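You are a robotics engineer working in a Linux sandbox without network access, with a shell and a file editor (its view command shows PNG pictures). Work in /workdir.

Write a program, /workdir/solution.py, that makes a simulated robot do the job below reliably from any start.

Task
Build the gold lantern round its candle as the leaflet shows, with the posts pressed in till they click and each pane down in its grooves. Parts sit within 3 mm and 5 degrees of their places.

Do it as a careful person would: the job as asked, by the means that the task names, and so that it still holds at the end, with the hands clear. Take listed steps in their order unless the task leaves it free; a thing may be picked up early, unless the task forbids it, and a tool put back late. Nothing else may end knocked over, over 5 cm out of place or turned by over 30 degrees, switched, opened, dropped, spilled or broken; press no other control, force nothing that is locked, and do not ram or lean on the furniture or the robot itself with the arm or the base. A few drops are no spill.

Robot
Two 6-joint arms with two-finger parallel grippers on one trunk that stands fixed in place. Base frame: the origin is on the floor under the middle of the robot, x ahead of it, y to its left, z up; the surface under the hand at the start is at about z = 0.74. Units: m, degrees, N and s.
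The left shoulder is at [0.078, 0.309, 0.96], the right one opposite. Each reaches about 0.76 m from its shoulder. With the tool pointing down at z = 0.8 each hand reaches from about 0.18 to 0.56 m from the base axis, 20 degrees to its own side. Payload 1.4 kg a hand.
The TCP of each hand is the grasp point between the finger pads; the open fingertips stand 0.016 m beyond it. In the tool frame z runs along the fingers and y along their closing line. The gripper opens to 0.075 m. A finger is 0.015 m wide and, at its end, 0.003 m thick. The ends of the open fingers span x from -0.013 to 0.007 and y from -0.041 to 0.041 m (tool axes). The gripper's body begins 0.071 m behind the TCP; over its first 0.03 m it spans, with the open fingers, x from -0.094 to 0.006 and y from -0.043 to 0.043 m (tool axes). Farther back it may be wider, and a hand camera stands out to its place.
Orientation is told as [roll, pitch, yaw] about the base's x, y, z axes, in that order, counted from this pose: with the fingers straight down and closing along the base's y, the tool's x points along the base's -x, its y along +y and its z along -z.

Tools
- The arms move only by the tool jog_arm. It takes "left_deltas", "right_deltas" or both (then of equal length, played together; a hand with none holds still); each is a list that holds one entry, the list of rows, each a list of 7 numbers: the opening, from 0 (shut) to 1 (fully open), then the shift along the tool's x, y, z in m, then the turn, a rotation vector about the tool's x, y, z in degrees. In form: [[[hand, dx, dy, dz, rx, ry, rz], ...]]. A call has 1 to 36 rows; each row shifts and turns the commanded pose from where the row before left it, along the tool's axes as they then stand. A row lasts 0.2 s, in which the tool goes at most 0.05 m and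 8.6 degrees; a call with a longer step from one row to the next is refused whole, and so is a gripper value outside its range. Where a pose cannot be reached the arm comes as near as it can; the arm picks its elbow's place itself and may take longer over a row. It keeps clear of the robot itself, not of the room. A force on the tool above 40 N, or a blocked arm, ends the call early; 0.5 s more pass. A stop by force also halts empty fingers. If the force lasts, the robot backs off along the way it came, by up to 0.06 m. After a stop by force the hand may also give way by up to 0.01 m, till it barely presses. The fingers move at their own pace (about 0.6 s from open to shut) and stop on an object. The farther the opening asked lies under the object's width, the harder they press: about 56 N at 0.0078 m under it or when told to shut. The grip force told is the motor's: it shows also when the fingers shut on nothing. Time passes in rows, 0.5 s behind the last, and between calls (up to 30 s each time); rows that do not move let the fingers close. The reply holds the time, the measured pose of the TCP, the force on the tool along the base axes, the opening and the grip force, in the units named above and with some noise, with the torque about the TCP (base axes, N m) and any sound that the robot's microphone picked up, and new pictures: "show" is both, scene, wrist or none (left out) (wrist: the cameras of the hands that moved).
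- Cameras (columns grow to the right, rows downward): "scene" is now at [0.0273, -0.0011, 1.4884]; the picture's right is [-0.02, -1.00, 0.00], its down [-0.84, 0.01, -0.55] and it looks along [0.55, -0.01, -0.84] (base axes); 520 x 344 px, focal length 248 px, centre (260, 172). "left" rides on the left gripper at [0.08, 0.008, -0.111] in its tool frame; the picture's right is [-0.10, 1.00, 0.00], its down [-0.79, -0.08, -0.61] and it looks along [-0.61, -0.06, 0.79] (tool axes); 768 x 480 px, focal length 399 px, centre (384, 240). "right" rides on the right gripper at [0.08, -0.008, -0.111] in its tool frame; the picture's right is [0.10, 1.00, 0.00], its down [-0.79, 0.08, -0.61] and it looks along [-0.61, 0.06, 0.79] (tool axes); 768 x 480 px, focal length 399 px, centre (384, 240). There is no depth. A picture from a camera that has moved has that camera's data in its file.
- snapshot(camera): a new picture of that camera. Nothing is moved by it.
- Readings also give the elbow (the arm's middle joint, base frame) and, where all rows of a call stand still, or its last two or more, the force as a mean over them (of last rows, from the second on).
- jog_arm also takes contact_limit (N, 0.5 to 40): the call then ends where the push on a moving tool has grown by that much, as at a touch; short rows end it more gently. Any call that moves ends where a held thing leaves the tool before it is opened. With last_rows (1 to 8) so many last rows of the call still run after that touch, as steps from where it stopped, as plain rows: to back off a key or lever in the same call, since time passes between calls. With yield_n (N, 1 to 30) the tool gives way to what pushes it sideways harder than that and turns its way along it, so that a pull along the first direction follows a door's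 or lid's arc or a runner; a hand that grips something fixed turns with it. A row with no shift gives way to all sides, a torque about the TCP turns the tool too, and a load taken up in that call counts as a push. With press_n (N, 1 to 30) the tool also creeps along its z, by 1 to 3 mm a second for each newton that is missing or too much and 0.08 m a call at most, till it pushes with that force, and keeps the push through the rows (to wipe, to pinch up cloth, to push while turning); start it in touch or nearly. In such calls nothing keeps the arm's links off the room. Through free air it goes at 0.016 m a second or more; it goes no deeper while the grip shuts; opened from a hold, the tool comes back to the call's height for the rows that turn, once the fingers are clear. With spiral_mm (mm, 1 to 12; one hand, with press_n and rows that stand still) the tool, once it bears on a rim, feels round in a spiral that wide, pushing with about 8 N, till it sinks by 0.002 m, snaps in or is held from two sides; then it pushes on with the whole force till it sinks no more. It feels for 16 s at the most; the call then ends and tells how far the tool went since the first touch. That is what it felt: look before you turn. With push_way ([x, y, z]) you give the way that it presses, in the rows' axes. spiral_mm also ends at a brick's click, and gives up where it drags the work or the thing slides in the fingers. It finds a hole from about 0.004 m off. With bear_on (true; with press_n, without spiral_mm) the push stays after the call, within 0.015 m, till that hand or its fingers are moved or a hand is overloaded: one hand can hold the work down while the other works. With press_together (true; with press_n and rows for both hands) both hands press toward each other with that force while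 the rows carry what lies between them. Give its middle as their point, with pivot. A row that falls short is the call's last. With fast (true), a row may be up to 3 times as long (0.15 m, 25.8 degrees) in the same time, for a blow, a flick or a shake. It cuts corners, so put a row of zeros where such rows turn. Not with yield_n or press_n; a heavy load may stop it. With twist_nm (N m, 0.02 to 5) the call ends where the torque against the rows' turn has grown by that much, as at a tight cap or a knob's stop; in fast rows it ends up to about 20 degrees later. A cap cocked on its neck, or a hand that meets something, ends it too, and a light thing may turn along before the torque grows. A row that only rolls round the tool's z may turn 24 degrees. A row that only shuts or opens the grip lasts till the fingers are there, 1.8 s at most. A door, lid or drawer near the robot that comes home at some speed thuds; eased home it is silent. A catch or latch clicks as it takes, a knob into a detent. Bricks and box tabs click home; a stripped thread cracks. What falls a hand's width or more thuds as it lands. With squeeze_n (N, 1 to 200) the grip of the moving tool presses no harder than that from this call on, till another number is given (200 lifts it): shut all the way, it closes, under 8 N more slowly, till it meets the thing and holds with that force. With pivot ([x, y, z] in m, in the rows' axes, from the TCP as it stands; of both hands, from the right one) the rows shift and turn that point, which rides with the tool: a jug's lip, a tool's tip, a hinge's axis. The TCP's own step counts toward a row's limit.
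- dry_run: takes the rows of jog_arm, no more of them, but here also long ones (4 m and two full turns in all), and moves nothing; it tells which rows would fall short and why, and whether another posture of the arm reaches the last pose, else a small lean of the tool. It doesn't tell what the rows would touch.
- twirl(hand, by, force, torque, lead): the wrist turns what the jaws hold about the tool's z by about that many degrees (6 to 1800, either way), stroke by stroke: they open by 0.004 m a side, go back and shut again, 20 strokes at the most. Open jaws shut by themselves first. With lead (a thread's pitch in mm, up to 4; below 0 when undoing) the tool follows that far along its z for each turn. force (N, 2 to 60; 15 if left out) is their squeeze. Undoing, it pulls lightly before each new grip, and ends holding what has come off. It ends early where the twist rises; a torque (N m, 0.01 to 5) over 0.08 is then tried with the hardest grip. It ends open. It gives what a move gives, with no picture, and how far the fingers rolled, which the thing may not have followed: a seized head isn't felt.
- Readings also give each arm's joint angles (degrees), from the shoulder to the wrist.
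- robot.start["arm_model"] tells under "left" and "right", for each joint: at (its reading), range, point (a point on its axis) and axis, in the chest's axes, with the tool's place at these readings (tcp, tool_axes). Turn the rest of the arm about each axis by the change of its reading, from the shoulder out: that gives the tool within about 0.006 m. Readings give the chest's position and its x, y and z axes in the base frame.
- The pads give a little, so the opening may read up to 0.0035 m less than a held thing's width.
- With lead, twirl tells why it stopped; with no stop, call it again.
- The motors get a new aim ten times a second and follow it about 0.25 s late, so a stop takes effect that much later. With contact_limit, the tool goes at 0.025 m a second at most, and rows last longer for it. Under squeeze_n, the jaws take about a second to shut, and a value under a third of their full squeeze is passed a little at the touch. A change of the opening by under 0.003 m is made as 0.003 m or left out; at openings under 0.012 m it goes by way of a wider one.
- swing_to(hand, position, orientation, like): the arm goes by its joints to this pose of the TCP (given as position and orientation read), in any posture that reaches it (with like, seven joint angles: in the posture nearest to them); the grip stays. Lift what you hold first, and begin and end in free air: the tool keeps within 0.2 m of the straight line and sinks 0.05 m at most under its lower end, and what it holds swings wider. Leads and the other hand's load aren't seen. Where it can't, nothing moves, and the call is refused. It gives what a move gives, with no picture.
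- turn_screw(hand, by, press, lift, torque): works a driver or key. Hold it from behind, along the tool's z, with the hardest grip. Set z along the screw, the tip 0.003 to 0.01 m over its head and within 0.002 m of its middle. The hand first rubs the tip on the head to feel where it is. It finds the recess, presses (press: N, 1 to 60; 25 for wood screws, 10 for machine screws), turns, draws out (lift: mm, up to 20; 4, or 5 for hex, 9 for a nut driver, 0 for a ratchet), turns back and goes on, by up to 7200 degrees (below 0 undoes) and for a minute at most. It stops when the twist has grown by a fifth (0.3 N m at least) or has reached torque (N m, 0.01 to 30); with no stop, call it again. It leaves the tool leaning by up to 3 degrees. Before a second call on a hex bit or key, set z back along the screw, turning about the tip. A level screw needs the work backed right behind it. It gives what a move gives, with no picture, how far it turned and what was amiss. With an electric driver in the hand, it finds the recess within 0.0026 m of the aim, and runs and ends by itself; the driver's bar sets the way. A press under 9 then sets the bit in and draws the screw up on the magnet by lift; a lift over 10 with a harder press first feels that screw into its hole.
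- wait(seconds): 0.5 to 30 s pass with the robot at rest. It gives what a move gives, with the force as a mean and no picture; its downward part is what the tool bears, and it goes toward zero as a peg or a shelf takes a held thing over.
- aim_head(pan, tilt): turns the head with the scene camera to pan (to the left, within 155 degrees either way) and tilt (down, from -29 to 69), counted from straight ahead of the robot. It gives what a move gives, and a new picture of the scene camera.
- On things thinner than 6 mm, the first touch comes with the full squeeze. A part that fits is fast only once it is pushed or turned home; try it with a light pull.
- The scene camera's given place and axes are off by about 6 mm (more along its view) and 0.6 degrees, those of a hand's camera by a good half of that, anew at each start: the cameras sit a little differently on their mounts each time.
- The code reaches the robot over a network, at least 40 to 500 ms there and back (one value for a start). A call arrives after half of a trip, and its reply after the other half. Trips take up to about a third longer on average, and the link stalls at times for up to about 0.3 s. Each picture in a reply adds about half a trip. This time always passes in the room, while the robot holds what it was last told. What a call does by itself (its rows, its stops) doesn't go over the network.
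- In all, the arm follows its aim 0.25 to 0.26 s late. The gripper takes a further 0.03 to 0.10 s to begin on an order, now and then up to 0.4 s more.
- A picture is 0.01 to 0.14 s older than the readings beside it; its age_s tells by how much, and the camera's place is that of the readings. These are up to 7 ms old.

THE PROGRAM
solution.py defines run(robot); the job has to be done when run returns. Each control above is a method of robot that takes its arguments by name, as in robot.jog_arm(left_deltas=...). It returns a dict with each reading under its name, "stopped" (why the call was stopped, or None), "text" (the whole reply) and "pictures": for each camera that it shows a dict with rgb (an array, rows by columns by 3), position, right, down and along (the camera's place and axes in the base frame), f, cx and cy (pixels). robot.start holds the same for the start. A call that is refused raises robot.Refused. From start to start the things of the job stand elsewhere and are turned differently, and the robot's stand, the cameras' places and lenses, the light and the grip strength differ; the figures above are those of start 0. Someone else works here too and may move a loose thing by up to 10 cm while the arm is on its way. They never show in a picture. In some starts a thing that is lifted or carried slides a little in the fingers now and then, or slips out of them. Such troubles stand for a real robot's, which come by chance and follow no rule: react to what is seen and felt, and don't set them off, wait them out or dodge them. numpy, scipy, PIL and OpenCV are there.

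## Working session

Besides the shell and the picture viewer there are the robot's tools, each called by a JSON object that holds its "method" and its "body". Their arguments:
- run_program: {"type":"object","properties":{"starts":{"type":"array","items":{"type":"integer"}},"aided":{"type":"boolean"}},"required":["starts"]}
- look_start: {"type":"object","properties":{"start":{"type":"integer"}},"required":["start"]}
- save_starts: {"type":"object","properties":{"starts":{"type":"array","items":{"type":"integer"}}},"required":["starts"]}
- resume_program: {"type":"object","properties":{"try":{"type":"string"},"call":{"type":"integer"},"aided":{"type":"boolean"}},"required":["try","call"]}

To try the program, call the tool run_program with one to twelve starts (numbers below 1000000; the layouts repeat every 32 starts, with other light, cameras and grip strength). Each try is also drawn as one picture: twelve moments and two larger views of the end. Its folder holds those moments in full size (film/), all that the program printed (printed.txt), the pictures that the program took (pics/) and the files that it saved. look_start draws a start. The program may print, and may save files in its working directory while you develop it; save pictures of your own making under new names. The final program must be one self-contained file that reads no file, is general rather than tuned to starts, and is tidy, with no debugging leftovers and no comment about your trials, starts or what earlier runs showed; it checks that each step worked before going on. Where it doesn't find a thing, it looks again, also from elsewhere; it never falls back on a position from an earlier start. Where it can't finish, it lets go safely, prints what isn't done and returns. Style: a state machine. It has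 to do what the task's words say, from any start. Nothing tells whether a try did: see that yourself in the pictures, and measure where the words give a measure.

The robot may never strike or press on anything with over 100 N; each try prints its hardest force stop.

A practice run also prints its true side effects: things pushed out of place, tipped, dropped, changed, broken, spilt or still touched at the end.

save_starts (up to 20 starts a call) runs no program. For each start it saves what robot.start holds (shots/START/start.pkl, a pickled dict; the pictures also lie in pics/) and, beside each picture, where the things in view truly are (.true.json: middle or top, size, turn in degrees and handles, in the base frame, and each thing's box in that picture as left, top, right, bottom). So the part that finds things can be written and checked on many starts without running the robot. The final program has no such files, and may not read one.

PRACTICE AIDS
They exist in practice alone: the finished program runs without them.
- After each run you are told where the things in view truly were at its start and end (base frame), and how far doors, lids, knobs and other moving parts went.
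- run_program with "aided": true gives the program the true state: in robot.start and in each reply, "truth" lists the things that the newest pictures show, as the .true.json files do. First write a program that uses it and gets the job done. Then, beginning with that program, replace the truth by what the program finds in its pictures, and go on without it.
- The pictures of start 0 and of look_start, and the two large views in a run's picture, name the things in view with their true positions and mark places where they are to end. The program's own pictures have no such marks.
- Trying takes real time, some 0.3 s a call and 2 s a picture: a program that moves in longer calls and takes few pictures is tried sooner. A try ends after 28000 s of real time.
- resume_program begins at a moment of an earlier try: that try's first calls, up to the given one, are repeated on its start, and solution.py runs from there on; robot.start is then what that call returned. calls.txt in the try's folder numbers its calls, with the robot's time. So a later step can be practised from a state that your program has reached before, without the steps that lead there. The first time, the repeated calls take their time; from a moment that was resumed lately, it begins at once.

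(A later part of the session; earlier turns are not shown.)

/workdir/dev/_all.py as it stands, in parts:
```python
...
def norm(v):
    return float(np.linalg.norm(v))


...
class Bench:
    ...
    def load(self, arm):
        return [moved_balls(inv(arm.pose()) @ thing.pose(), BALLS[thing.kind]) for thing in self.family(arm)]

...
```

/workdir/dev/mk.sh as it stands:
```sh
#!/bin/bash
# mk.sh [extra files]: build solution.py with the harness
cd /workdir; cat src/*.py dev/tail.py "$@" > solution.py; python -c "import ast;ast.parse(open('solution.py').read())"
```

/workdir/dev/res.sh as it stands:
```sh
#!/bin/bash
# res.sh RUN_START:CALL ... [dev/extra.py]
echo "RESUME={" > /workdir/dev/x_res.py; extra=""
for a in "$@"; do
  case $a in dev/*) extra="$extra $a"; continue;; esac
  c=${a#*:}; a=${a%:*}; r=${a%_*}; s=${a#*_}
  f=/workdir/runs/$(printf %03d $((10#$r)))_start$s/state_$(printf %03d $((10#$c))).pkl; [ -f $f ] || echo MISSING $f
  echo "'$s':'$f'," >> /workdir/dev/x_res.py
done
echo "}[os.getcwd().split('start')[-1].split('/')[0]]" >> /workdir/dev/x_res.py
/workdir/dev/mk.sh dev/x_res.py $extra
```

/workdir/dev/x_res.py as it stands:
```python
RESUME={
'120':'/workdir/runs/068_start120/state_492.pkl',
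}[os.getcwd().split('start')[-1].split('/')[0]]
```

{"method": "resume_program", "body": {"try": "068_start120", "call": 492, "aided": true}}

```text
start 120: the program ran to its end; ended at 897 s after 227 calls; force stops 0; side effects: none; picture: runs/069_start120/film.png
truly, at the start (base frame, m): lantern base middle [0.449, -0.008, 0.754], turned 14.0 degrees; lantern candle middle [0.308, -0.152, 0.78], turned 20.0 degrees; lantern roof middle [0.425, 0.249, 0.776], turned 164.0 degrees; trellis pane middle [0.398, -0.206, 0.804], turned -125.0 degrees; trellis pane middle [0.439, -0.235, 0.804], turned -125.0 degrees; trellis pane middle [0.48, -0.264, 0.804], turned -125.0 degrees; trellis pane middle [0.521, -0.292, 0.804], turned -125.0 degrees; lantern post middle [0.557, 0.352, 0.813], turned -91.0 degrees; lantern post middle [0.555, 0.232, 0.813], turned -91.0 degrees; lantern post middle [0.554, 0.172, 0.813], turned -91.0 degrees; post block middle [0.556, 0.262, 0.75], turned -91.0 degrees; large crystal ball middle [0.51, -0.575, 0.757], turned -90.0 degrees; slotted block middle [0.459, -0.249, 0.753], turned -125.0 degrees; cross arm middle [0.375, -0.725, 0.761], turned -90.0 degrees; crystal drop middle [0.59, -0.605, 0.776], turned -90.0 degrees; large crystal ball middle [0.505, -0.745, 0.757], turned -90.0 degrees
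truly, at the end (base frame, m): lantern base middle [0.334, -0.008, 0.754], turned 2.0 degrees; lantern roof middle [0.334, -0.009, 0.908], turned -178.0 degrees; trellis pane middle [0.285, -0.009, 0.818], turned -88.0 degrees; lantern post middle [0.284, 0.038, 0.814], turned -177.0 degrees; lantern post middle [0.288, -0.058, 0.814], turned -177.0 degrees; slotted block middle [0.46, -0.249, 0.753], turned -125.0 degrees; large crystal ball middle [0.51, -0.575, 0.757], turned -90.0 degrees; post block middle [0.555, 0.262, 0.75], turned -91.0 degrees; cross arm middle [0.375, -0.725, 0.761], turned -90.0 degrees; small crystal ball middle [0.51, -0.66, 0.755], turned -90.0 degrees; crystal drop middle [0.59, -0.605, 0.776], turned -90.0 degrees
The lantern is built.
calls 227 pics 63 real s 263 cpu 44
```

```bash
cd /workdir; grep -E "STATE|TROUBLE|STOOD|STANDING|FOUND|LEFT" runs/069_start120/log.txt | cut -c1-200; dev/res.sh 068_115:786 && echo ok
```

```text
   0 t STATE set_pane
   LEFT pane3 left [ 1.76  1.6   2.4   0.11 -0.42  0.01] [ 1.02  1.27 -0.    0.    0.    0.14]
   LEFT pane3 right [-0.64  1.06 -0.12  0.4   0.11 -0.09] [-0.48  0.29  0.22 -0.4   0.04  0.11]
  82 t STATE set_pane
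   LEFT pane0 right [ 0.83 -0.2   0.45  0.13 -0.03 -0.14] [ 0.24  0.06  0.18 -0.41  0.15  0.15]
 132 t STATE set_pane
   LEFT pane1 right [-0.41  0.01 -0.48 -0.01  0.02 -0.01] [ 0.06 -0.13 -0.91 -0.05  0.03 -0.02]
 183 t STATE set_roof
   LEFT roof left [-0.36 -0.71  1.09  0.02 -0.04 -0.05] [-0.2  -0.52  0.97 -0.05 -0.08 -0.06]
 221 t STATE inspect
ok
```

{"method": "resume_program", "body": {"try": "068_start115", "call": 786, "aided": true}}

```text
start 115: the program ran to its end; ended at 1304 s after 153 calls; force stops 0; side effects: none; picture: runs/070_start115/film.png
truly, at the start (base frame, m): lantern base middle [0.47, -0.143, 0.754], turned -163.0 degrees; lantern candle middle [0.343, -0.092, 0.78], turned -98.0 degrees; lantern roof middle [0.377, 0.17, 0.776], turned 136.0 degrees; trellis pane middle [0.25, -0.436, 0.804], turned -82.0 degrees; trellis pane middle [0.3, -0.429, 0.804], turned -82.0 degrees; trellis pane middle [0.349, -0.422, 0.804], turned -82.0 degrees; trellis pane middle [0.399, -0.415, 0.804], turned -82.0 degrees; lantern post middle [0.558, 0.245, 0.813], turned -84.0 degrees; lantern post middle [0.564, 0.185, 0.813], turned -84.0 degrees; lantern post middle [0.571, 0.125, 0.813], turned -84.0 degrees; lantern post middle [0.577, 0.066, 0.813], turned -84.0 degrees; slotted block middle [0.324, -0.425, 0.753], turned -82.0 degrees; post block middle [0.568, 0.155, 0.75], turned -84.0 degrees; lantern leaflet middle [0.757, -0.162, 0.873], turned -84.0 degrees
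truly, at the end (base frame, m): lantern base middle [0.361, -0.041, 0.754], turned -177.0 degrees; lantern roof middle [0.361, -0.041, 0.908], turned 93.0 degrees; trellis pane middle [0.313, -0.044, 0.818], turned 93.0 degrees; lantern post middle [0.412, -0.086, 0.814], turned -86.0 degrees; lantern post middle [0.316, -0.092, 0.814], turned -176.0 degrees; lantern post middle [0.31, 0.004, 0.814], turned -176.0 degrees; slotted block middle [0.329, -0.431, 0.753], turned -83.0 degrees; post block middle [0.568, 0.155, 0.75], turned -84.0 degrees
26 set_pane Trouble: the pane is not seen where it should be
The lantern is built.
calls 153 pics 45 real s 209 cpu 43
```

```bash
cd /workdir; cat src/*.py > solution.py; python dev/lint.py solution.py; awk 'length>120' solution.py | wc -l; cp solution.py old/final_c.py; rm -rf old/s071; cp -r src old/s071; grep -n -i -E "open\(|pickle|truth|import " solution.py
```

```text
unused local colour_search score
unused arg loosen sigma
attrs never read {'key'}
triple blanks []
0
7:import contextlib
8:import itertools
10:import cv2
11:import numpy as np
12:from scipy.sparse.csgraph import dijkstra
13:from scipy.spatial import ConvexHull
14:from scipy.spatial.distance import cdist
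15:from scipy.spatial.transform import Rotation
```

{"method": "run_program", "body": {"starts": [124,125,126,127,128,129,130,131,132,133,134,135]}}

```text
start 124: the program ran to its end; ended at 678 s after 543 calls; force stops 0; side effects: none; picture: runs/071_start124/film.png
truly, at the start (base frame, m): lantern base middle [0.254, 0.024, 0.754], turned -8.0 degrees; lantern candle middle [0.43, -0.133, 0.78], turned -95.0 degrees; lantern roof middle [0.302, 0.216, 0.776], turned -87.0 degrees; trellis pane middle [0.437, -0.371, 0.804], turned -72.0 degrees; trellis pane middle [0.484, -0.355, 0.804], turned -72.0 degrees; trellis pane middle [0.579, -0.324, 0.804], turned -72.0 degrees; lantern post middle [0.499, 0.202, 0.813], turned -108.0 degrees; lantern post middle [0.48, 0.145, 0.813], turned -108.0 degrees; lantern post middle [0.461, 0.088, 0.813], turned -108.0 degrees; lantern post middle [0.442, 0.031, 0.813], turned -108.0 degrees; slotted block middle [0.508, -0.347, 0.753], turned -72.0 degrees; post block middle [0.47, 0.117, 0.75], turned -108.0 degrees
truly, at the end (base frame, m): lantern base middle [0.323, -0.052, 0.754], turned 3.0 degrees; lantern roof middle [0.323, -0.053, 0.908], turned -87.0 degrees; trellis pane middle [0.274, -0.055, 0.818], turned 93.0 degrees; lantern post middle [0.272, -0.007, 0.814], turned -176.0 degrees; lantern post middle [0.277, -0.103, 0.814], turned -177.0 degrees; lantern post middle [0.373, -0.098, 0.814], turned -87.0 degrees; slotted block middle [0.508, -0.347, 0.753], turned -72.0 degrees; large crystal ball middle [0.41, -0.625, 0.757], turned -90.0 degrees; crystal drop middle [0.49, -0.655, 0.776], turned -90.0 degrees; small crystal ball middle [0.41, -0.71, 0.755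], turned -90.0 degrees; post block middle [0.47, 0.117, 0.75], turned -108.0 degrees; crystal drop middle [0.49, -0.705, 0.776], turned -90.0 degrees
Trouble: the base is not seen where it should be
The lantern is built.

start 125: the program ran to its end; ended at 710 s after 527 calls; force stops 0; side effects: none; picture: runs/071_start125/film.png
truly, at the start (base frame, m): lantern base middle [0.433, -0.072, 0.754], turned -83.0 degrees; lantern candle middle [0.298, -0.171, 0.78], turned 7.0 degrees; lantern roof middle [0.267, 0.111, 0.776], turned -132.0 degrees; trellis pane middle [0.346, -0.355, 0.804], turned -59.0 degrees; trellis pane middle [0.389, -0.329, 0.804], turned -59.0 degrees; trellis pane middle [0.431, -0.303, 0.804], turned -59.0 degrees; trellis pane middle [0.474, -0.277, 0.804], turned -59.0 degrees; lantern post middle [0.408, 0.227, 0.813], turned -86.0 degrees; lantern post middle [0.413, 0.168, 0.813], turned -86.0 degrees; lantern post middle [0.418, 0.108, 0.813], turned -86.0 degrees; lantern post middle [0.422, 0.048, 0.813], turned -86.0 degrees; large crystal ball middle [0.41, -0.625, 0.757], turned -90.0 degrees; slotted block middle [0.41, -0.316, 0.753], turned -59.0 degrees; small crystal ball middle [0.41, -0.71, 0.755], turned -90.0 degrees; post block middle [0.415, 0.138, 0.75], turned -86.0 degrees; cross arm middle [0.275, -0.775, 0.761], turned -90.0 degrees
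truly, at the end (base frame, m): lantern base middle [0.325, -0.097, 0.754], turned 3.0 degrees; lantern candle middle [0.325, -0.096, 0.8], turned 145.0 degrees; lantern roof middle [0.326, -0.098, 0.908], turned -177.0 degrees; trellis pane middle [0.373, -0.095, 0.818], turned 93.0 degrees; trellis pane middle [0.324, -0.049, 0.818], turned 3.0 degrees; trellis pane middle [0.328, -0.145, 0.818], turned 3.0 degrees; trellis pane middle [0.277, -0.099, 0.818], turned 93.0 degrees; lantern post middle [0.28, -0.147, 0.814], turned -86.0 degrees; lantern post middle [0.371, -0.047, 0.814], turned -87.0 degrees; lantern post middle [0.275, -0.051, 0.814], turned -87.0 degrees; lantern post middle [0.376, -0.143, 0.814], turned -87.0 degrees; slotted block middle [0.41, -0.316, 0.753], turned -59.0 degrees; large crystal ball middle [0.41, -0.625, 0.757], turned -90.0 degrees; post block middle [0.415, 0.138, 0.75], turned -86.0 degrees; crystal drop middle [0.49, -0.655, 0.776], turned -90.0 degrees; small crystal ball middle [0.41, -0.71, 0.755], turned -90.0 degrees
The lantern is built.

start 126: the program ran to its end; ended at 637 s after 530 calls; force stops 0; side effects: none; picture: runs/071_start126/film.png
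truly, at the start (base frame, m): lantern base middle [0.334, -0.109, 0.754], turned 142.0 degrees; lantern candle middle [0.341, -0.287, 0.78], turned -130.0 degrees; lantern roof middle [0.279, 0.156, 0.776], turned 82.0 degrees; trellis pane middle [0.43, -0.349, 0.804], turned -95.0 degrees; trellis pane middle [0.48, -0.353, 0.804], turned -95.0 degrees; trellis pane middle [0.529, -0.357, 0.804], turned -95.0 degrees; trellis pane middle [0.579, -0.361, 0.804], turned -95.0 degrees; lantern post middle [0.396, 0.223, 0.813], turned -90.0 degrees; lantern post middle [0.396, 0.163, 0.813], turned -90.0 degrees; lantern post middle [0.397, 0.103, 0.813], turned -90.0 degrees; lantern post middle [0.397, 0.043, 0.813], turned -90.0 degrees; post block middle [0.396, 0.133, 0.75], turned -90.0 degrees; lantern leaflet middle [0.658, 0.047, 0.873], turned -99.0 degrees; slotted block middle [0.504, -0.355, 0.753], turned -95.0 degrees
truly, at the end (base frame, m): lantern base middle [0.336, -0.109, 0.754], turned -177.0 degrees; lantern candle middle [0.336, -0.109, 0.8], turned -128.0 degrees; lantern roof middle [0.335, -0.109, 0.908], turned 93.0 degrees; trellis pane middle [0.287, -0.111, 0.818], turned 93.0 degrees; trellis pane middle [0.337, -0.156, 0.818], turned 3.0 degrees; trellis pane middle [0.383, -0.107, 0.818], turned 93.0 degrees; trellis pane middle [0.334, -0.061, 0.818], turned 3.0 degrees; lantern post middle [0.29, -0.16, 0.814], turned -86.0 degrees; lantern post middle [0.381, -0.059, 0.814], turned -87.0 degrees; lantern post middle [0.386, -0.155, 0.814], turned -87.0 degrees; lantern post middle [0.285, -0.064, 0.814], turned -87.0 degrees; slotted block middle [0.47, -0.349, 0.753], turned -94.0 degrees; post block middle [0.396, 0.133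, 0.75], turned -90.0 degrees; large crystal ball middle [0.46, -0.675, 0.757], turned -90.0 degrees
The lantern is built.

start 127: the program ran to its end; ended at 686 s after 530 calls; force stops 0; side effects: none; picture: runs/071_start127/film.png
truly, at the start (base frame, m): lantern base middle [0.412, -0.157, 0.754], turned 12.0 degrees; lantern candle middle [0.547, -0.141, 0.78], turned 119.0 degrees; lantern roof middle [0.316, 0.209, 0.776], turned 88.0 degrees; trellis pane middle [0.326, -0.312, 0.804], turned -117.0 degrees; trellis pane middle [0.37, -0.335, 0.804], turned -117.0 degrees; trellis pane middle [0.415, -0.358, 0.804], turned -117.0 degrees; trellis pane middle [0.459, -0.381, 0.804], turned -117.0 degrees; lantern post middle [0.565, 0.269, 0.813], turned -101.0 degrees; lantern post middle [0.553, 0.211, 0.813], turned -101.0 degrees; lantern post middle [0.541, 0.152, 0.813], turned -101.0 degrees; lantern post middle [0.529, 0.093, 0.813], turned -101.0 degrees; slotted block middle [0.392, -0.346, 0.753], turned -117.0 degrees; post block middle [0.547, 0.181, 0.75], turned -101.0 degrees; lantern leaflet middle [0.756, -0.101, 0.873], turned -86.0 degrees
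truly, at the end (base frame, m): lantern base middle [0.33, -0.047, 0.754], turned 4.0 degrees; lantern roof middle [0.329, -0.048, 0.908], turned 93.0 degrees; trellis pane middle [0.281, -0.051, 0.818], turned -86.0 degrees; lantern post middle [0.279, -0.003, 0.814], turned -177.0 degrees; lantern post middle [0.285, -0.098, 0.814], turned -177.0 degrees; slotted block middle [0.392, -0.346, 0.753], turned -117.0 degrees; post block middle [0.547, 0.181, 0.75], turned -101.0 degrees; large crystal ball middle [0.46, -0.675, 0.757], turned -90.0 degrees
Trouble: the roof is not seen where it should be
The lantern is built.

start 128: the program ran to its end; ended at 734 s after 505 calls; force stops 0; side effects: none; picture: runs/071_start128/film.png
truly, at the start (base frame, m): lantern base middle [0.507, -0.085, 0.754], turned 8.0 degrees; lantern candle middle [0.47, 0.077, 0.78], turned 45.0 degrees; lantern roof middle [0.458, 0.224, 0.776], turned -162.0 degrees; trellis pane middle [0.307, -0.315, 0.804], turned -96.0 degrees; trellis pane middle [0.357, -0.32, 0.804], turned -96.0 degrees; trellis pane middle [0.407, -0.325, 0.804], turned -96.0 degrees; trellis pane middle [0.456, -0.33, 0.804], turned -96.0 degrees; lantern post middle [0.635, 0.245, 0.813], turned -90.0 degrees; lantern post middle [0.636, 0.185, 0.813], turned -90.0 degrees; lantern post middle [0.636, 0.125, 0.813], turned -90.0 degrees; lantern post middle [0.636, 0.065, 0.813], turned -90.0 degrees; slotted block middle [0.382, -0.323, 0.753], turned -96.0 degrees
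truly, at the end (base frame, m): lantern base middle [0.342, -0.089, 0.754], turned -12.0 degrees; lantern roof middle [0.341, -0.089, 0.908], turned 78.0 degrees; trellis pane middle [0.331, -0.135, 0.818], turned 168.0 degrees; trellis pane middle [0.295, -0.079, 0.818], turned -102.0 degrees; trellis pane middle [0.388, -0.099, 0.818], turned -102.0 degrees; trellis pane middle [0.353, -0.041, 0.818], turned 168.0 degrees; lantern post middle [0.379, -0.146, 0.814], turned 168.0 degrees; lantern post middle [0.399, -0.052, 0.814], turned 168.0 degrees; lantern post middle [0.285, -0.126, 0.814], turned 168.0 degrees; lantern post middle [0.305, -0.032, 0.814], turned 168.0 degrees; slotted block middle [0.382, -0.323, 0.753], turned -96.0 degrees; large crystal ball middle [0.51, -0.625, 0.757], turned -90.0 degrees
The lantern is built.

start 129: the program ran to its end; ended at 615 s after 518 calls; force stops 0; side effects: none; picture: runs/071_start129/film.png
truly, at the start (base frame, m): lantern base middle [0.438, 0.1, 0.754], turned 64.0 degrees; lantern candle middle [0.606, 0.085, 0.78], turned 72.0 degrees; lantern roof middle [0.429, 0.366, 0.776], turned -68.0 degrees; trellis pane middle [0.366, -0.253, 0.804], turned -123.0 degrees; trellis pane middle [0.408, -0.28, 0.804], turned -123.0 degrees; trellis pane middle [0.45, -0.307, 0.804], turned -123.0 degrees; trellis pane middle [0.492, -0.335, 0.804], turned -123.0 degrees; lantern post middle [0.649, 0.358, 0.813], turned -87.0 degrees; lantern post middle [0.652, 0.298, 0.813], turned -87.0 degrees; lantern post middle [0.655, 0.238, 0.813], turned -87.0 degrees; lantern post middle [0.658, 0.178, 0.813], turned -87.0 degrees; slotted block middle [0.429, -0.294, 0.753], turned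 -123.0 degrees; large crystal ball middle [0.56, -0.575, 0.757], turned -90.0 degrees; cross arm middle [0.425, -0.725, 0.761], turned -90.0 degrees; small crystal ball middle [0.56, -0.66, 0.755], turned -90.0 degrees
truly, at the end (base frame, m): lantern base middle [0.373, -0.047, 0.754], turned 94.0 degrees; lantern roof middle [0.373, -0.047, 0.908], turned -176.0 degrees; trellis pane middle [0.325, -0.05, 0.818], turned -86.0 degrees; trellis pane middle [0.375, -0.094, 0.818], turned -176.0 degrees; trellis pane middle [0.37, 0.001, 0.818], turned -176.0 degrees; lantern post middle [0.424, -0.092, 0.814], turned -86.0 degrees; lantern post middle [0.328, -0.098, 0.814], turned -176.0 degrees; lantern post middle [0.418, 0.004, 0.814], turned -176.0 degrees; lantern post middle [0.322, -0.002, 0.814], turned -176.0 degrees; slotted block middle [0.429, -0.294, 0.753], turned -123.0 degrees; large crystal ball middle [0.56, -0.575, 0.757], turned -90.0 degrees
Trouble: the left arm did not get there: stopped in row 9 (left hand): the held thing left the tool; the commanded pose is now the measured one
The roof has slipped out of the fingers.
The lantern is built.

start 130: the program ran to its end; ended at 845 s after 565 calls; force stops 0; side effects: none; picture: runs/071_start130/film.png
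truly, at the start (base frame, m): lantern base middle [0.396, -0.049, 0.754], turned 107.0 degrees; lantern candle middle [0.434, -0.213, 0.78], turned 80.0 degrees; lantern roof middle [0.376, 0.192, 0.776], turned 84.0 degrees; trellis pane middle [0.416, -0.401, 0.804], turned -99.0 degrees; trellis pane middle [0.465, -0.409, 0.804], turned -99.0 degrees; trellis pane middle [0.514, -0.417, 0.804], turned -99.0 degrees; trellis pane middle [0.564, -0.424, 0.804], turned -99.0 degrees; lantern post middle [0.608, 0.2, 0.813], turned -114.0 degrees; lantern post middle [0.584, 0.146, 0.813], turned -114.0 degrees; lantern post middle [0.56, 0.091, 0.813], turned -114.0 degrees; lantern post middle [0.535, 0.036, 0.813], turned -114.0 degrees; post block middle [0.572, 0.118, 0.75], turned -114.0 degrees; slotted block middle [0.49, -0.413, 0.753], turned -99.0 degrees; large crystal ball middle [0.51, -0.675, 0.757], turned -90.0 degrees; cross arm middle [0.375, -0.825, 0.761], turned -90.0 degrees; small crystal ball middle [0.51, -0.76, 0.755], turned -90.0 degrees
truly, at the end (base frame, m): lantern base middle [0.321, -0.088, 0.754], turned 93.0 degrees; lantern roof middle [0.321, -0.088, 0.908], turned 3.0 degrees; trellis pane middle [0.274, -0.09, 0.818], turned 93.0 degrees; trellis pane middle [0.319, -0.039, 0.818], turned 3.0 degrees; trellis pane middle [0.323, -0.135, 0.818], turned 3.0 degrees; lantern post middle [0.366, -0.037, 0.814], turned -177.0 degrees; lantern post middle [0.271, -0.043, 0.814], turned -177.0 degrees; lantern post middle [0.276, -0.138, 0.814], turned -177.0 degrees; lantern post middle [0.372, -0.133, 0.814], turned -176.0 degrees; slotted block middle [0.447, -0.405, 0.753], turned -99.0 degrees
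The lantern is built.

start 131: the program ran to its end; ended at 591 s after 500 calls; force stops 0; side effects: none; picture: runs/071_start131/film.png
truly, at the start (base frame, m): lantern base middle [0.373, -0.08, 0.754], turned -56.0 degrees; lantern candle middle [0.355, 0.156, 0.78], turned 177.0 degrees; lantern roof middle [0.327, 0.303, 0.776], turned 42.0 degrees; trellis pane middle [0.376, -0.289, 0.804], turned -77.0 degrees; trellis pane middle [0.425, -0.278, 0.804], turned -77.0 degrees; trellis pane middle [0.474, -0.267, 0.804], turned -77.0 degrees; trellis pane middle [0.523, -0.256, 0.804], turned -77.0 degrees; lantern post middle [0.507, 0.376, 0.813], turned -94.0 degrees; lantern post middle [0.503, 0.316, 0.813], turned -94.0 degrees; lantern post middle [0.499, 0.256, 0.813], turned -94.0 degrees; lantern post middle [0.495, 0.196, 0.813], turned -94.0 degrees; large crystal ball middle [0.41, -0.575, 0.757], turned -90.0 degrees; small crystal ball middle [0.41, -0.66, 0.755], turned -90.0 degrees; slotted block middle [0.449, -0.272, 0.753], turned -77.0 degrees; crystal drop middle [0.49, -0.655, 0.776], turned -90.0 degrees; cross arm middle [0.275, -0.725, 0.761], turned -90.0 degrees
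truly, at the end (base frame, m): lantern base middle [0.314, -0.05, 0.754], turned -87.0 degrees; lantern roof middle [0.313, -0.05, 0.908], turned 3.0 degrees; trellis pane middle [0.266, -0.052, 0.818], turned 93.0 degrees; lantern post middle [0.269, -0.1, 0.814], turned -177.0 degrees; lantern post middle [0.264, -0.004, 0.814], turned -177.0 degrees; slotted block middle [0.449, -0.272, 0.753], turned -77.0 degrees; large crystal ball middle [0.41, -0.575, 0.757], turned -90.0 degrees; post block middle [0.5, 0.286, 0.75], turned -94.0 degrees; crystal drop middle [0.49, -0.605, 0.776], turned -90.0 degrees; small crystal ball middle [0.41, -0.66, 0.755], turned -90.0 degrees; crystal drop middle [0.49, -0.655, 0.776], turned -90.0 degrees; cross arm middle [0.275, -0.725, 0.761], turned -90.0 degrees; drop block middle [0.49, -0.68, 0.766], turned -90.0 degrees
The lantern is built.

start 132: the program ran to its end; ended at 735 s after 498 calls; force stops 0; side effects: none; picture: runs/071_start132/film.png
truly, at the start (base frame, m): lantern base middle [0.462, 0.148, 0.754], turned 106.0 degrees; lantern candle middle [0.648, -0.352, 0.78], turned 94.0 degrees; lantern roof middle [0.438, 0.383, 0.776], turned 76.0 degrees; trellis pane middle [0.396, -0.258, 0.804], turned -114.0 degrees; trellis pane middle [0.442, -0.278, 0.804], turned -114.0 degrees; trellis pane middle [0.488, -0.299, 0.804], turned -114.0 degrees; trellis pane middle [0.533, -0.319, 0.804], turned -114.0 degrees; lantern post middle [0.652, 0.294, 0.813], turned -87.0 degrees; lantern post middle [0.655, 0.234, 0.813], turned -87.0 degrees; lantern post middle [0.658, 0.174, 0.813], turned -87.0 degrees; lantern post middle [0.661, 0.115, 0.813], turned -87.0 degrees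; slotted block middle [0.465, -0.288, 0.753], turned -114.0 degrees; large crystal ball middle [0.56, -0.575, 0.757], turned -90.0 degrees; cross arm middle [0.425, -0.725, 0.761], turned -90.0 degrees; small crystal ball middle [0.56, -0.66, 0.755], turned -90.0 degrees
truly, at the end (base frame, m): lantern base middle [0.382, -0.047, 0.754], turned 93.0 degrees; lantern roof middle [0.382, -0.047, 0.908], turned 3.0 degrees; trellis pane middle [0.385, -0.094, 0.818], turned -177.0 degrees; trellis pane middle [0.335, -0.049, 0.818], turned -87.0 degrees; lantern post middle [0.433, -0.092, 0.814], turned -87.0 degrees; lantern post middle [0.337, -0.097, 0.814], turned -177.0 degrees; lantern post middle [0.332, -0.001, 0.814], turned -177.0 degrees; slotted block middle [0.465, -0.288, 0.753], turned -114.0 degrees; large crystal ball middle [0.56, -0.575, 0.757], turned -90.0 degrees
The lantern is built.

start 133: the program ran to its end; ended at 738 s after 559 calls; force stops 0; side effects: none; picture: runs/071_start133/film.png
truly, at the start (base frame, m): lantern base middle [0.442, 0.006, 0.754], turned -140.0 degrees; lantern candle middle [0.383, -0.137, 0.78], turned 18.0 degrees; lantern roof middle [0.384, 0.194, 0.776], turned -98.0 degrees; trellis pane middle [0.527, -0.297, 0.804], turned -90.0 degrees; trellis pane middle [0.577, -0.297, 0.804], turned -90.0 degrees; trellis pane middle [0.627, -0.296, 0.804], turned -90.0 degrees; trellis pane middle [0.677, -0.296, 0.804], turned -90.0 degrees; lantern post middle [0.528, 0.364, 0.813], turned -87.0 degrees; lantern post middle [0.531, 0.304, 0.813], turned -87.0 degrees; lantern post middle [0.534, 0.244, 0.813], turned -87.0 degrees; lantern post middle [0.537, 0.184,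 0.813], turned -87.0 degrees; post block middle [0.533, 0.274, 0.75], turned -87.0 degrees; slotted block middle [0.602, -0.297, 0.753], turned -90.0 degrees
truly, at the end (base frame, m): lantern base middle [0.373, -0.053, 0.754], turned -88.0 degrees; lantern roof middle [0.373, -0.053, 0.908], turned -178.0 degrees; trellis pane middle [0.324, -0.055, 0.818], turned 92.0 degrees; trellis pane middle [0.374, -0.101, 0.818], turned 2.0 degrees; lantern post middle [0.423, -0.099, 0.814], turned -87.0 degrees; lantern post middle [0.419, -0.003, 0.814], turned -87.0 degrees; lantern post middle [0.323, -0.007, 0.814], turned -177.0 degrees; lantern post middle [0.327, -0.103, 0.814], turned -177.0 degrees; post block middle [0.532, 0.274, 0.75], turned -87.0 degrees; slotted block middle [0.577, -0.297, 0.753], turned -89.0 degrees
The lantern is built.

start 134: the program ran to its end; ended at 602 s after 519 calls; force stops 0; side effects: none; picture: runs/071_start134/film.png
truly, at the start (base frame, m): lantern base middle [0.363, -0.038, 0.754], turned -152.0 degrees; lantern candle middle [0.444, -0.173, 0.78], turned 25.0 degrees; lantern roof middle [0.279, 0.23, 0.776], turned -21.0 degrees; trellis pane middle [0.381, -0.325, 0.804], turned -74.0 degrees; trellis pane middle [0.429, -0.312, 0.804], turned -74.0 degrees; trellis pane middle [0.477, -0.298, 0.804], turned -74.0 degrees; trellis pane middle [0.525, -0.285, 0.804], turned -74.0 degrees; lantern post middle [0.501, 0.422, 0.813], turned -98.0 degrees; lantern post middle [0.492, 0.363, 0.813], turned -98.0 degrees; lantern post middle [0.484, 0.303, 0.813], turned -98.0 degrees; lantern post middle [0.475, 0.244, 0.813], turned -98.0 degrees; slotted block middle [0.453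, -0.305, 0.753], turned -74.0 degrees; post block middle [0.488, 0.333, 0.75], turned -98.0 degrees; lantern leaflet middle [0.732, -0.02, 0.873], turned -90.0 degrees
truly, at the end (base frame, m): lantern base middle [0.324, -0.055, 0.754], turned -178.0 degrees; lantern roof middle [0.323, -0.056, 0.908], turned 2.0 degrees; trellis pane middle [0.275, -0.057, 0.818], turned 92.0 degrees; lantern post middle [0.274, -0.009, 0.814], turned 92.0 degrees; lantern post middle [0.278, -0.105, 0.814], turned -177.0 degrees; slotted block middle [0.453, -0.305, 0.753], turned -74.0 degrees; post block middle [0.488, 0.333, 0.75], turned -98.0 degrees; large crystal ball middle [0.46, -0.575, 0.757], turned -90.0 degrees; crystal drop middle [0.54, -0.605, 0.776], turned -90.0 degrees; small crystal ball middle [0.46, -0.66, 0.755], turned -90.0 degrees; cross arm middle [0.325, -0.725, 0.761], turned -90.0 degrees; crystal drop middle [0.54, -0.655, 0.776], turned -90.0 degrees
The lantern is built.

start 135: the program ran to its end; ended at 645 s after 485 calls; force stops 0; side effects: none; picture: runs/071_start135/film.png
truly, at the start (base frame, m): lantern base middle [0.49, -0.167, 0.754], turned 59.0 degrees; lantern candle middle [0.442, 0.015, 0.78], turned -29.0 degrees; lantern roof middle [0.324, 0.282, 0.776], turned 71.0 degrees; trellis pane middle [0.341, -0.42, 0.804], turned -80.0 degrees; trellis pane middle [0.39, -0.411, 0.804], turned -80.0 degrees; trellis pane middle [0.44, -0.403, 0.804], turned -80.0 degrees; trellis pane middle [0.489, -0.395, 0.804], turned -80.0 degrees; lantern post middle [0.577, 0.244, 0.813], turned -101.0 degrees; lantern post middle [0.565, 0.185, 0.813], turned -101.0 degrees; lantern post middle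 [0.553, 0.127, 0.813], turned -101.0 degrees; lantern post middle [0.541, 0.068, 0.813], turned -101.0 degrees; slotted block middle [0.415, -0.407, 0.753], turned -80.0 degrees; large crystal ball middle [0.46, -0.675, 0.757], turned -90.0 degrees; cross arm middle [0.325, -0.825, 0.761], turned -90.0 degrees; post block middle [0.559, 0.156, 0.75], turned -101.0 degrees; small crystal ball middle [0.46, -0.76, 0.755], turned -90.0 degrees
truly, at the end (base frame, m): lantern base middle [0.317, -0.081, 0.754], turned 94.0 degrees; lantern roof middle [0.318, -0.08, 0.908], turned -86.0 degrees; trellis pane middle [0.269, -0.084, 0.818], turned 94.0 degrees; lantern post middle [0.368, -0.126, 0.814], turned -176.0 degrees; lantern post middle [0.272, -0.132, 0.814], turned -176.0 degrees; lantern post middle [0.266, -0.036, 0.814], turned -177.0 degrees; slotted block middle [0.415, -0.407, 0.753], turned -80.0 degrees; large crystal ball middle [0.46, -0.675, 0.757], turned -90.0 degrees; post block middle [0.559, 0.156, 0.75], turned -101.0 degrees
The lantern is built.
```

```bash
cd /workdir; ls runs/071_start124 runs/071_start124/film; python -c "
from PIL import Image
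print(Image.open('runs/071_start124/film.png').size)"; cat dev/ends.py | head -30
```

```text
runs/071_start124:
calls.txt
film
film.png
pics
printed.txt
solution.py

runs/071_start124/film:
00_0s.png
01_19s.png
02_58s.png
03_78s.png
04_95s.png
05_169s.png
06_239s.png
07_359s.png
08_421s.png
09_528s.png
10_617s.png
11_678s.png
(1280, 1000)
import cv2,glob,sys,numpy as np,json,os
ims=[]
for d in sorted(glob.glob('/workdir/runs/%03d_start*'%int(sys.argv[1]))):
    key=lambda s:int(s.split('/')[-1].split('_')[0])
    pics=sorted(glob.glob(d+'/pics/*.png'),key=key)
    st=[l for l in open(d+'/log.txt') if 'STATE set_roof' in l]
    calls=[l for l in open(d+'/log.txt') if 'LOOK l r' in l or 'LOOK r l' in l]
    n=int(calls[-1].split()[0]) if calls else 10**6
    last=[p for p in pics if 'right' in p and key(p)<=n][-1]
    a=cv2.resize(cv2.imread(last),(400,250))
    cv2.putText(a,d.split('_start')[1],(4,20),0,.7,(0,255,255),2);ims.append(a)
while len(ims)%4: ims.append(ims[0]*0)
cv2.imwrite('/workdir/view/a.png',np.vstack([np.hstack(ims[i:i+4]) for i in range(0,len(ims),4)]))
```

View /workdir/runs/071_start129/film.png

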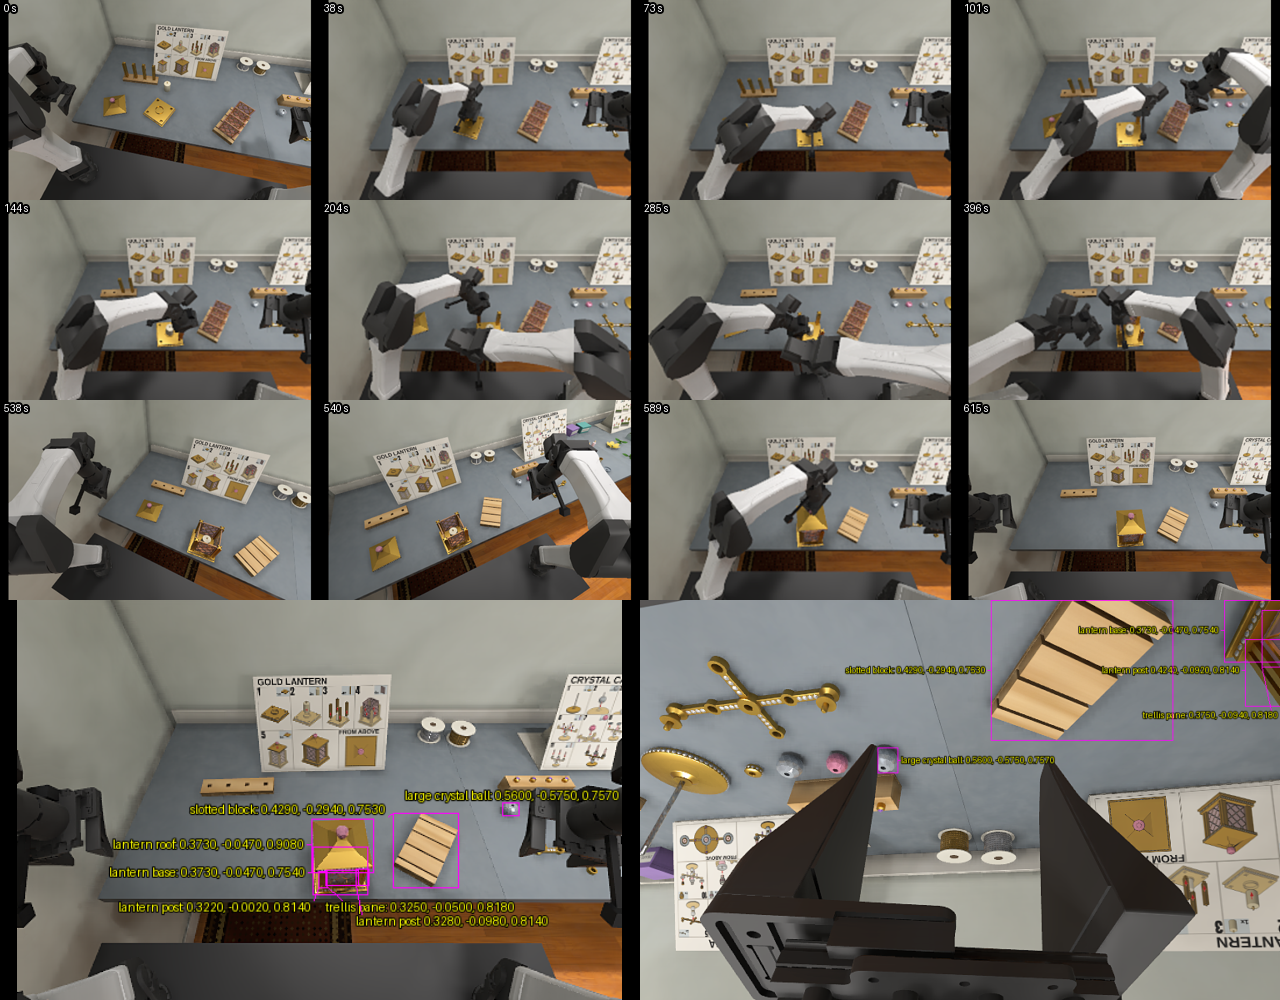

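```bash
cd /workdir; cat > dev/e3.py <<'EOF'
import cv2,glob,sys,numpy as np,json
run=int(sys.argv[1]);A=[];B=[]
for d in sorted(glob.glob('/workdir/runs/%03d_start*'%run)):
    key=lambda s:int(s.split('/')[-1].split('_')[0])
    pics=sorted(glob.glob(d+'/pics/*.png'),key=key)
    n=d.split('_start')[1]
    s=cv2.imread([p for p in pics if 'scene' in p][-1]);s=cv2.resize(s[90:290,100:420],(400,250),interpolation=cv2.INTER_CUBIC);cv2.putText(s,n,(4,20),0,.7,(0,255,255),2);A.append(s)
    # last picture of the right hand that was taken while it held the roof / watched
    r=[p for p in pics if 'right' in p]
    row=[cv2.resize(cv2.imread(p),(400,250)) for p in (r[-4],r[-3])]
    cv2.putText(row[0],n,(4,20),0,.7,(0,255,255),2);B+=row
def grid(I,c):
    while len(I)%c: I.append(I[0]*0)
    return np.vstack([np.hstack(I[i:i+c]) for i in range(0,len(I),c)])
cv2.imwrite('/workdir/view/a.png',grid(A,4));cv2.imwrite('/workdir/view/b.png',grid(B,4))
EOF
python dev/e3.py 71; for s in 124 125 126 127 128 129 130 131 132 133 134 135; do echo $s clicks $(grep -c -i click runs/071_start$s/calls.txt); done; head -c 600 runs/071_start124/calls.txt
```

```text
124 clicks 0
125 clicks 0
126 clicks 0
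127 clicks 0
128 clicks 0
129 clicks 0
130 clicks 0
131 clicks 0
132 clicks 0
133 clicks 0
134 clicks 0
135 clicks 0
1 0.2 s dry_run
2 6.2 s jog_arm
3 6.3 s dry_run
4 8.9 s jog_arm
5 10.2 s aim_head
6 10.2 s snapshot
7 13.0 s snapshot
8 13.3 s snapshot
9 13.7 s dry_run
10 15.5 s jog_arm
11 16.8 s aim_head
12 16.9 s snapshot
13 19.2 s aim_head
14 19.3 s snapshot
15 22.4 s dry_run
16 26.8 s jog_arm
17 27.0 s dry_run
18 33.2 s jog_arm
19 34.6 s aim_head
20 34.7 s snapshot
21 34.8 s snapshot
22 34.9 s snapshot
23 52.0 s dry_run
24 58.2 s jog_arm
25 58.3 s dry_run
26 60.5 s jog_arm
27 60.6 s snapshot
28 62.0 s jog_arm
29 63.2 s jog_arm
30 63.2 s snapshot
31 63.6 s snapshot
32 65.2 s jog_arm
33 66.3 s jog_arm
34 6
```

View /workdir/view/a.png

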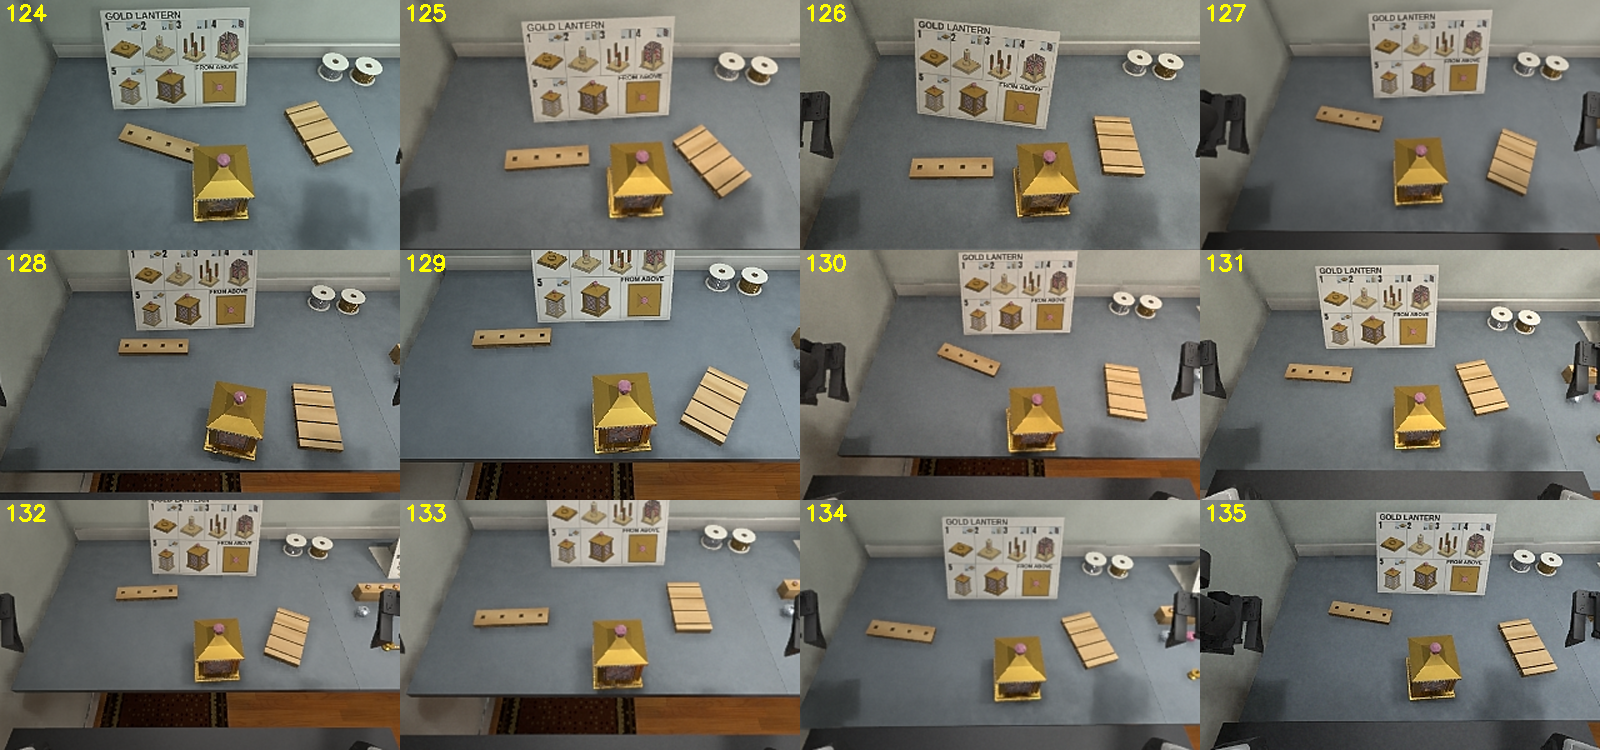

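View /workdir/view/b.png

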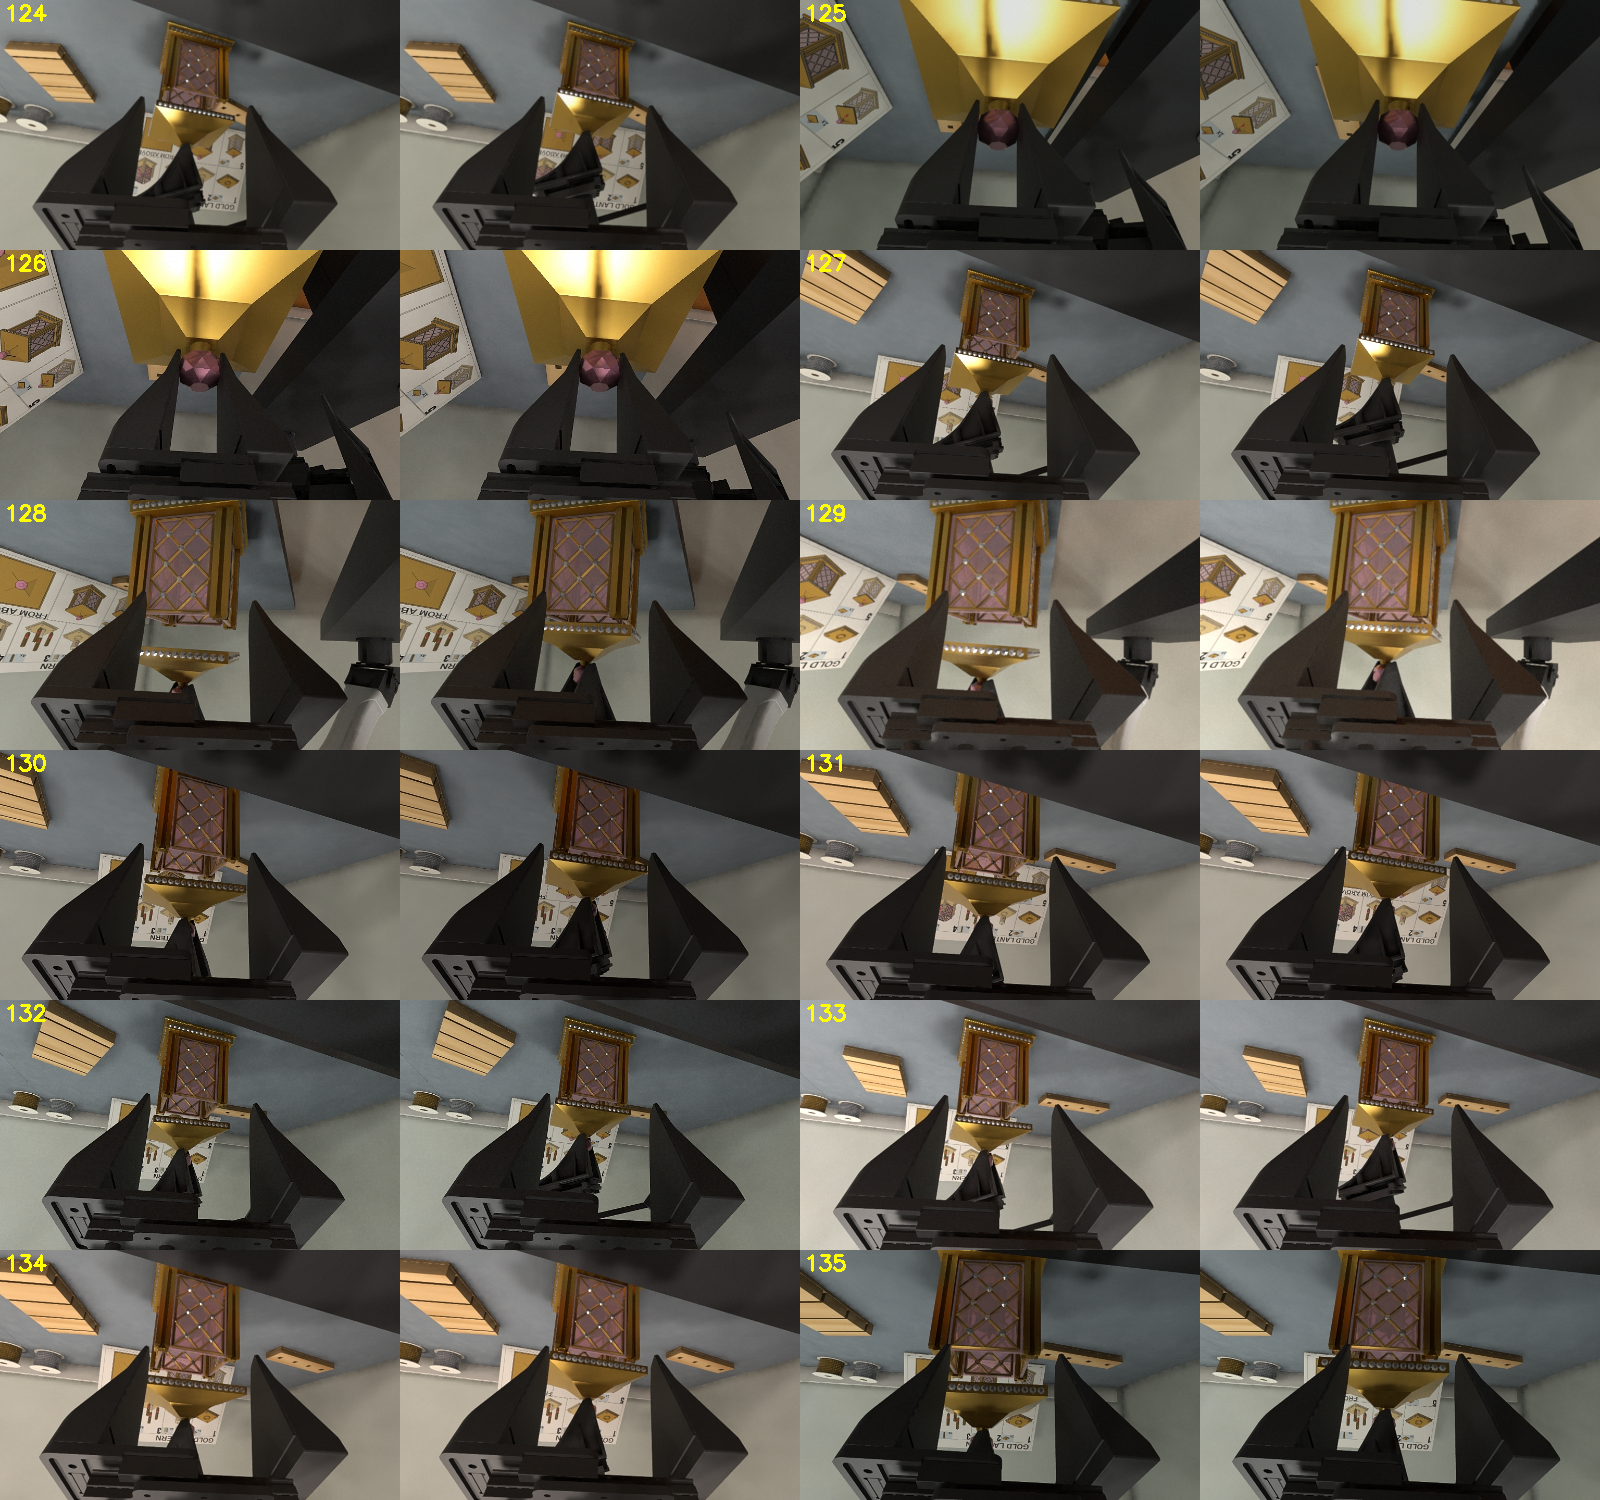

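```bash
cd /workdir; cat > dev/e4.py <<'EOF'
import cv2,glob,sys,numpy as np,json
run=int(sys.argv[1]);A=[]
key=lambda s:int(s.split('/')[-1].split('_')[0])
for d in sorted(glob.glob('/workdir/runs/%03d_start*'%run)):
    pics=sorted(glob.glob(d+'/pics/*.png'),key=key);n=d.split('_start')[1]
    # the hand picture, among those of the last two panes, that looks most steeply down into the lantern
    js=[(p,json.load(open(p[:-4]+'.json'))) for p in pics[-34:-11] if 'scene' not in p]
    base=np.array(eval(sys.argv[2])[n]+[.80])
    def at(j):
        v=base-np.array(j['position']);return v,np.array([v@j['right'],v@j['down']])/(v@j['along'])*j['f']+[j['cx'],j['cy']]
    def merit(pj):
        v,px=at(pj[1]);ok=60<px[0]<700 and 30<px[1]<330 and v@pj[1]['along']>0
        return (-v[2]/np.linalg.norm(v) if ok else -9)+key(pj[0])*1e-3
    p,j=max(js,key=merit);px=at(j)[1].astype(int);im=cv2.copyMakeBorder(cv2.imread(p),150,150,150,150,0)
    im=im[px[1]:px[1]+300,px[0]:px[0]+300].copy();cv2.putText(im,n+' '+p.split('/')[-1][:-4]+'/%d'%key(pics[-1]),(4,20),0,.55,(0,255,255),2);A.append(im)
cv2.imwrite('/workdir/view/a.png',np.vstack([np.hstack(A[i:i+4]) for i in range(0,len(A),4)]))
EOF
cat runs/071_start124/pics/$(ls runs/071_start124/pics | grep left.json | head -1) | head -c 400; echo
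python dev/e4.py 71 "{'124':[.323,-.052],'125':[.325,-.097],'126':[.336,-.109],'127':[.33,-.047],'128':[.342,-.089],'129':[.373,-.047],'130':[.321,-.088],'131':[.314,-.05],'132':[.382,-.047],'133':[.373,-.053],'134':[.324,-.055],'135':[.317,-.081]}"
ls runs/071_start124/pics | grep scene.png | sort -n | tr '\n' ' '; echo; ls runs/071_start127/pics | grep scene.png | sort -n | tr '\n' ' '
```

```text
{"position": [0.1963, 0.4535, 1.0761], "right": [0.0963, 0.9954, 0.0075], "down": [0.784, -0.0805, 0.6155], "along": [0.6133, -0.0534, -0.788], "f": 399.2, "cx": 384.0, "cy": 240.0, "age_s": 0.099}
000_scene.png 006_scene.png 007_scene.png 013_scene.png 014_scene.png 015_scene.png 016_scene.png 023_scene.png 024_scene.png 041_scene.png 042_scene.png 046_scene.png 047_scene.png 050_scene.png 051_scene.png 052_scene.png 053_scene.png 060_scene.png 061_scene.png 584_scene.png 585_scene.png 
000_scene.png 006_scene.png 007_scene.png 530_scene.png 531_scene.png 534_scene.png 535_scene.png 578_scene.png 579_scene.png 
```

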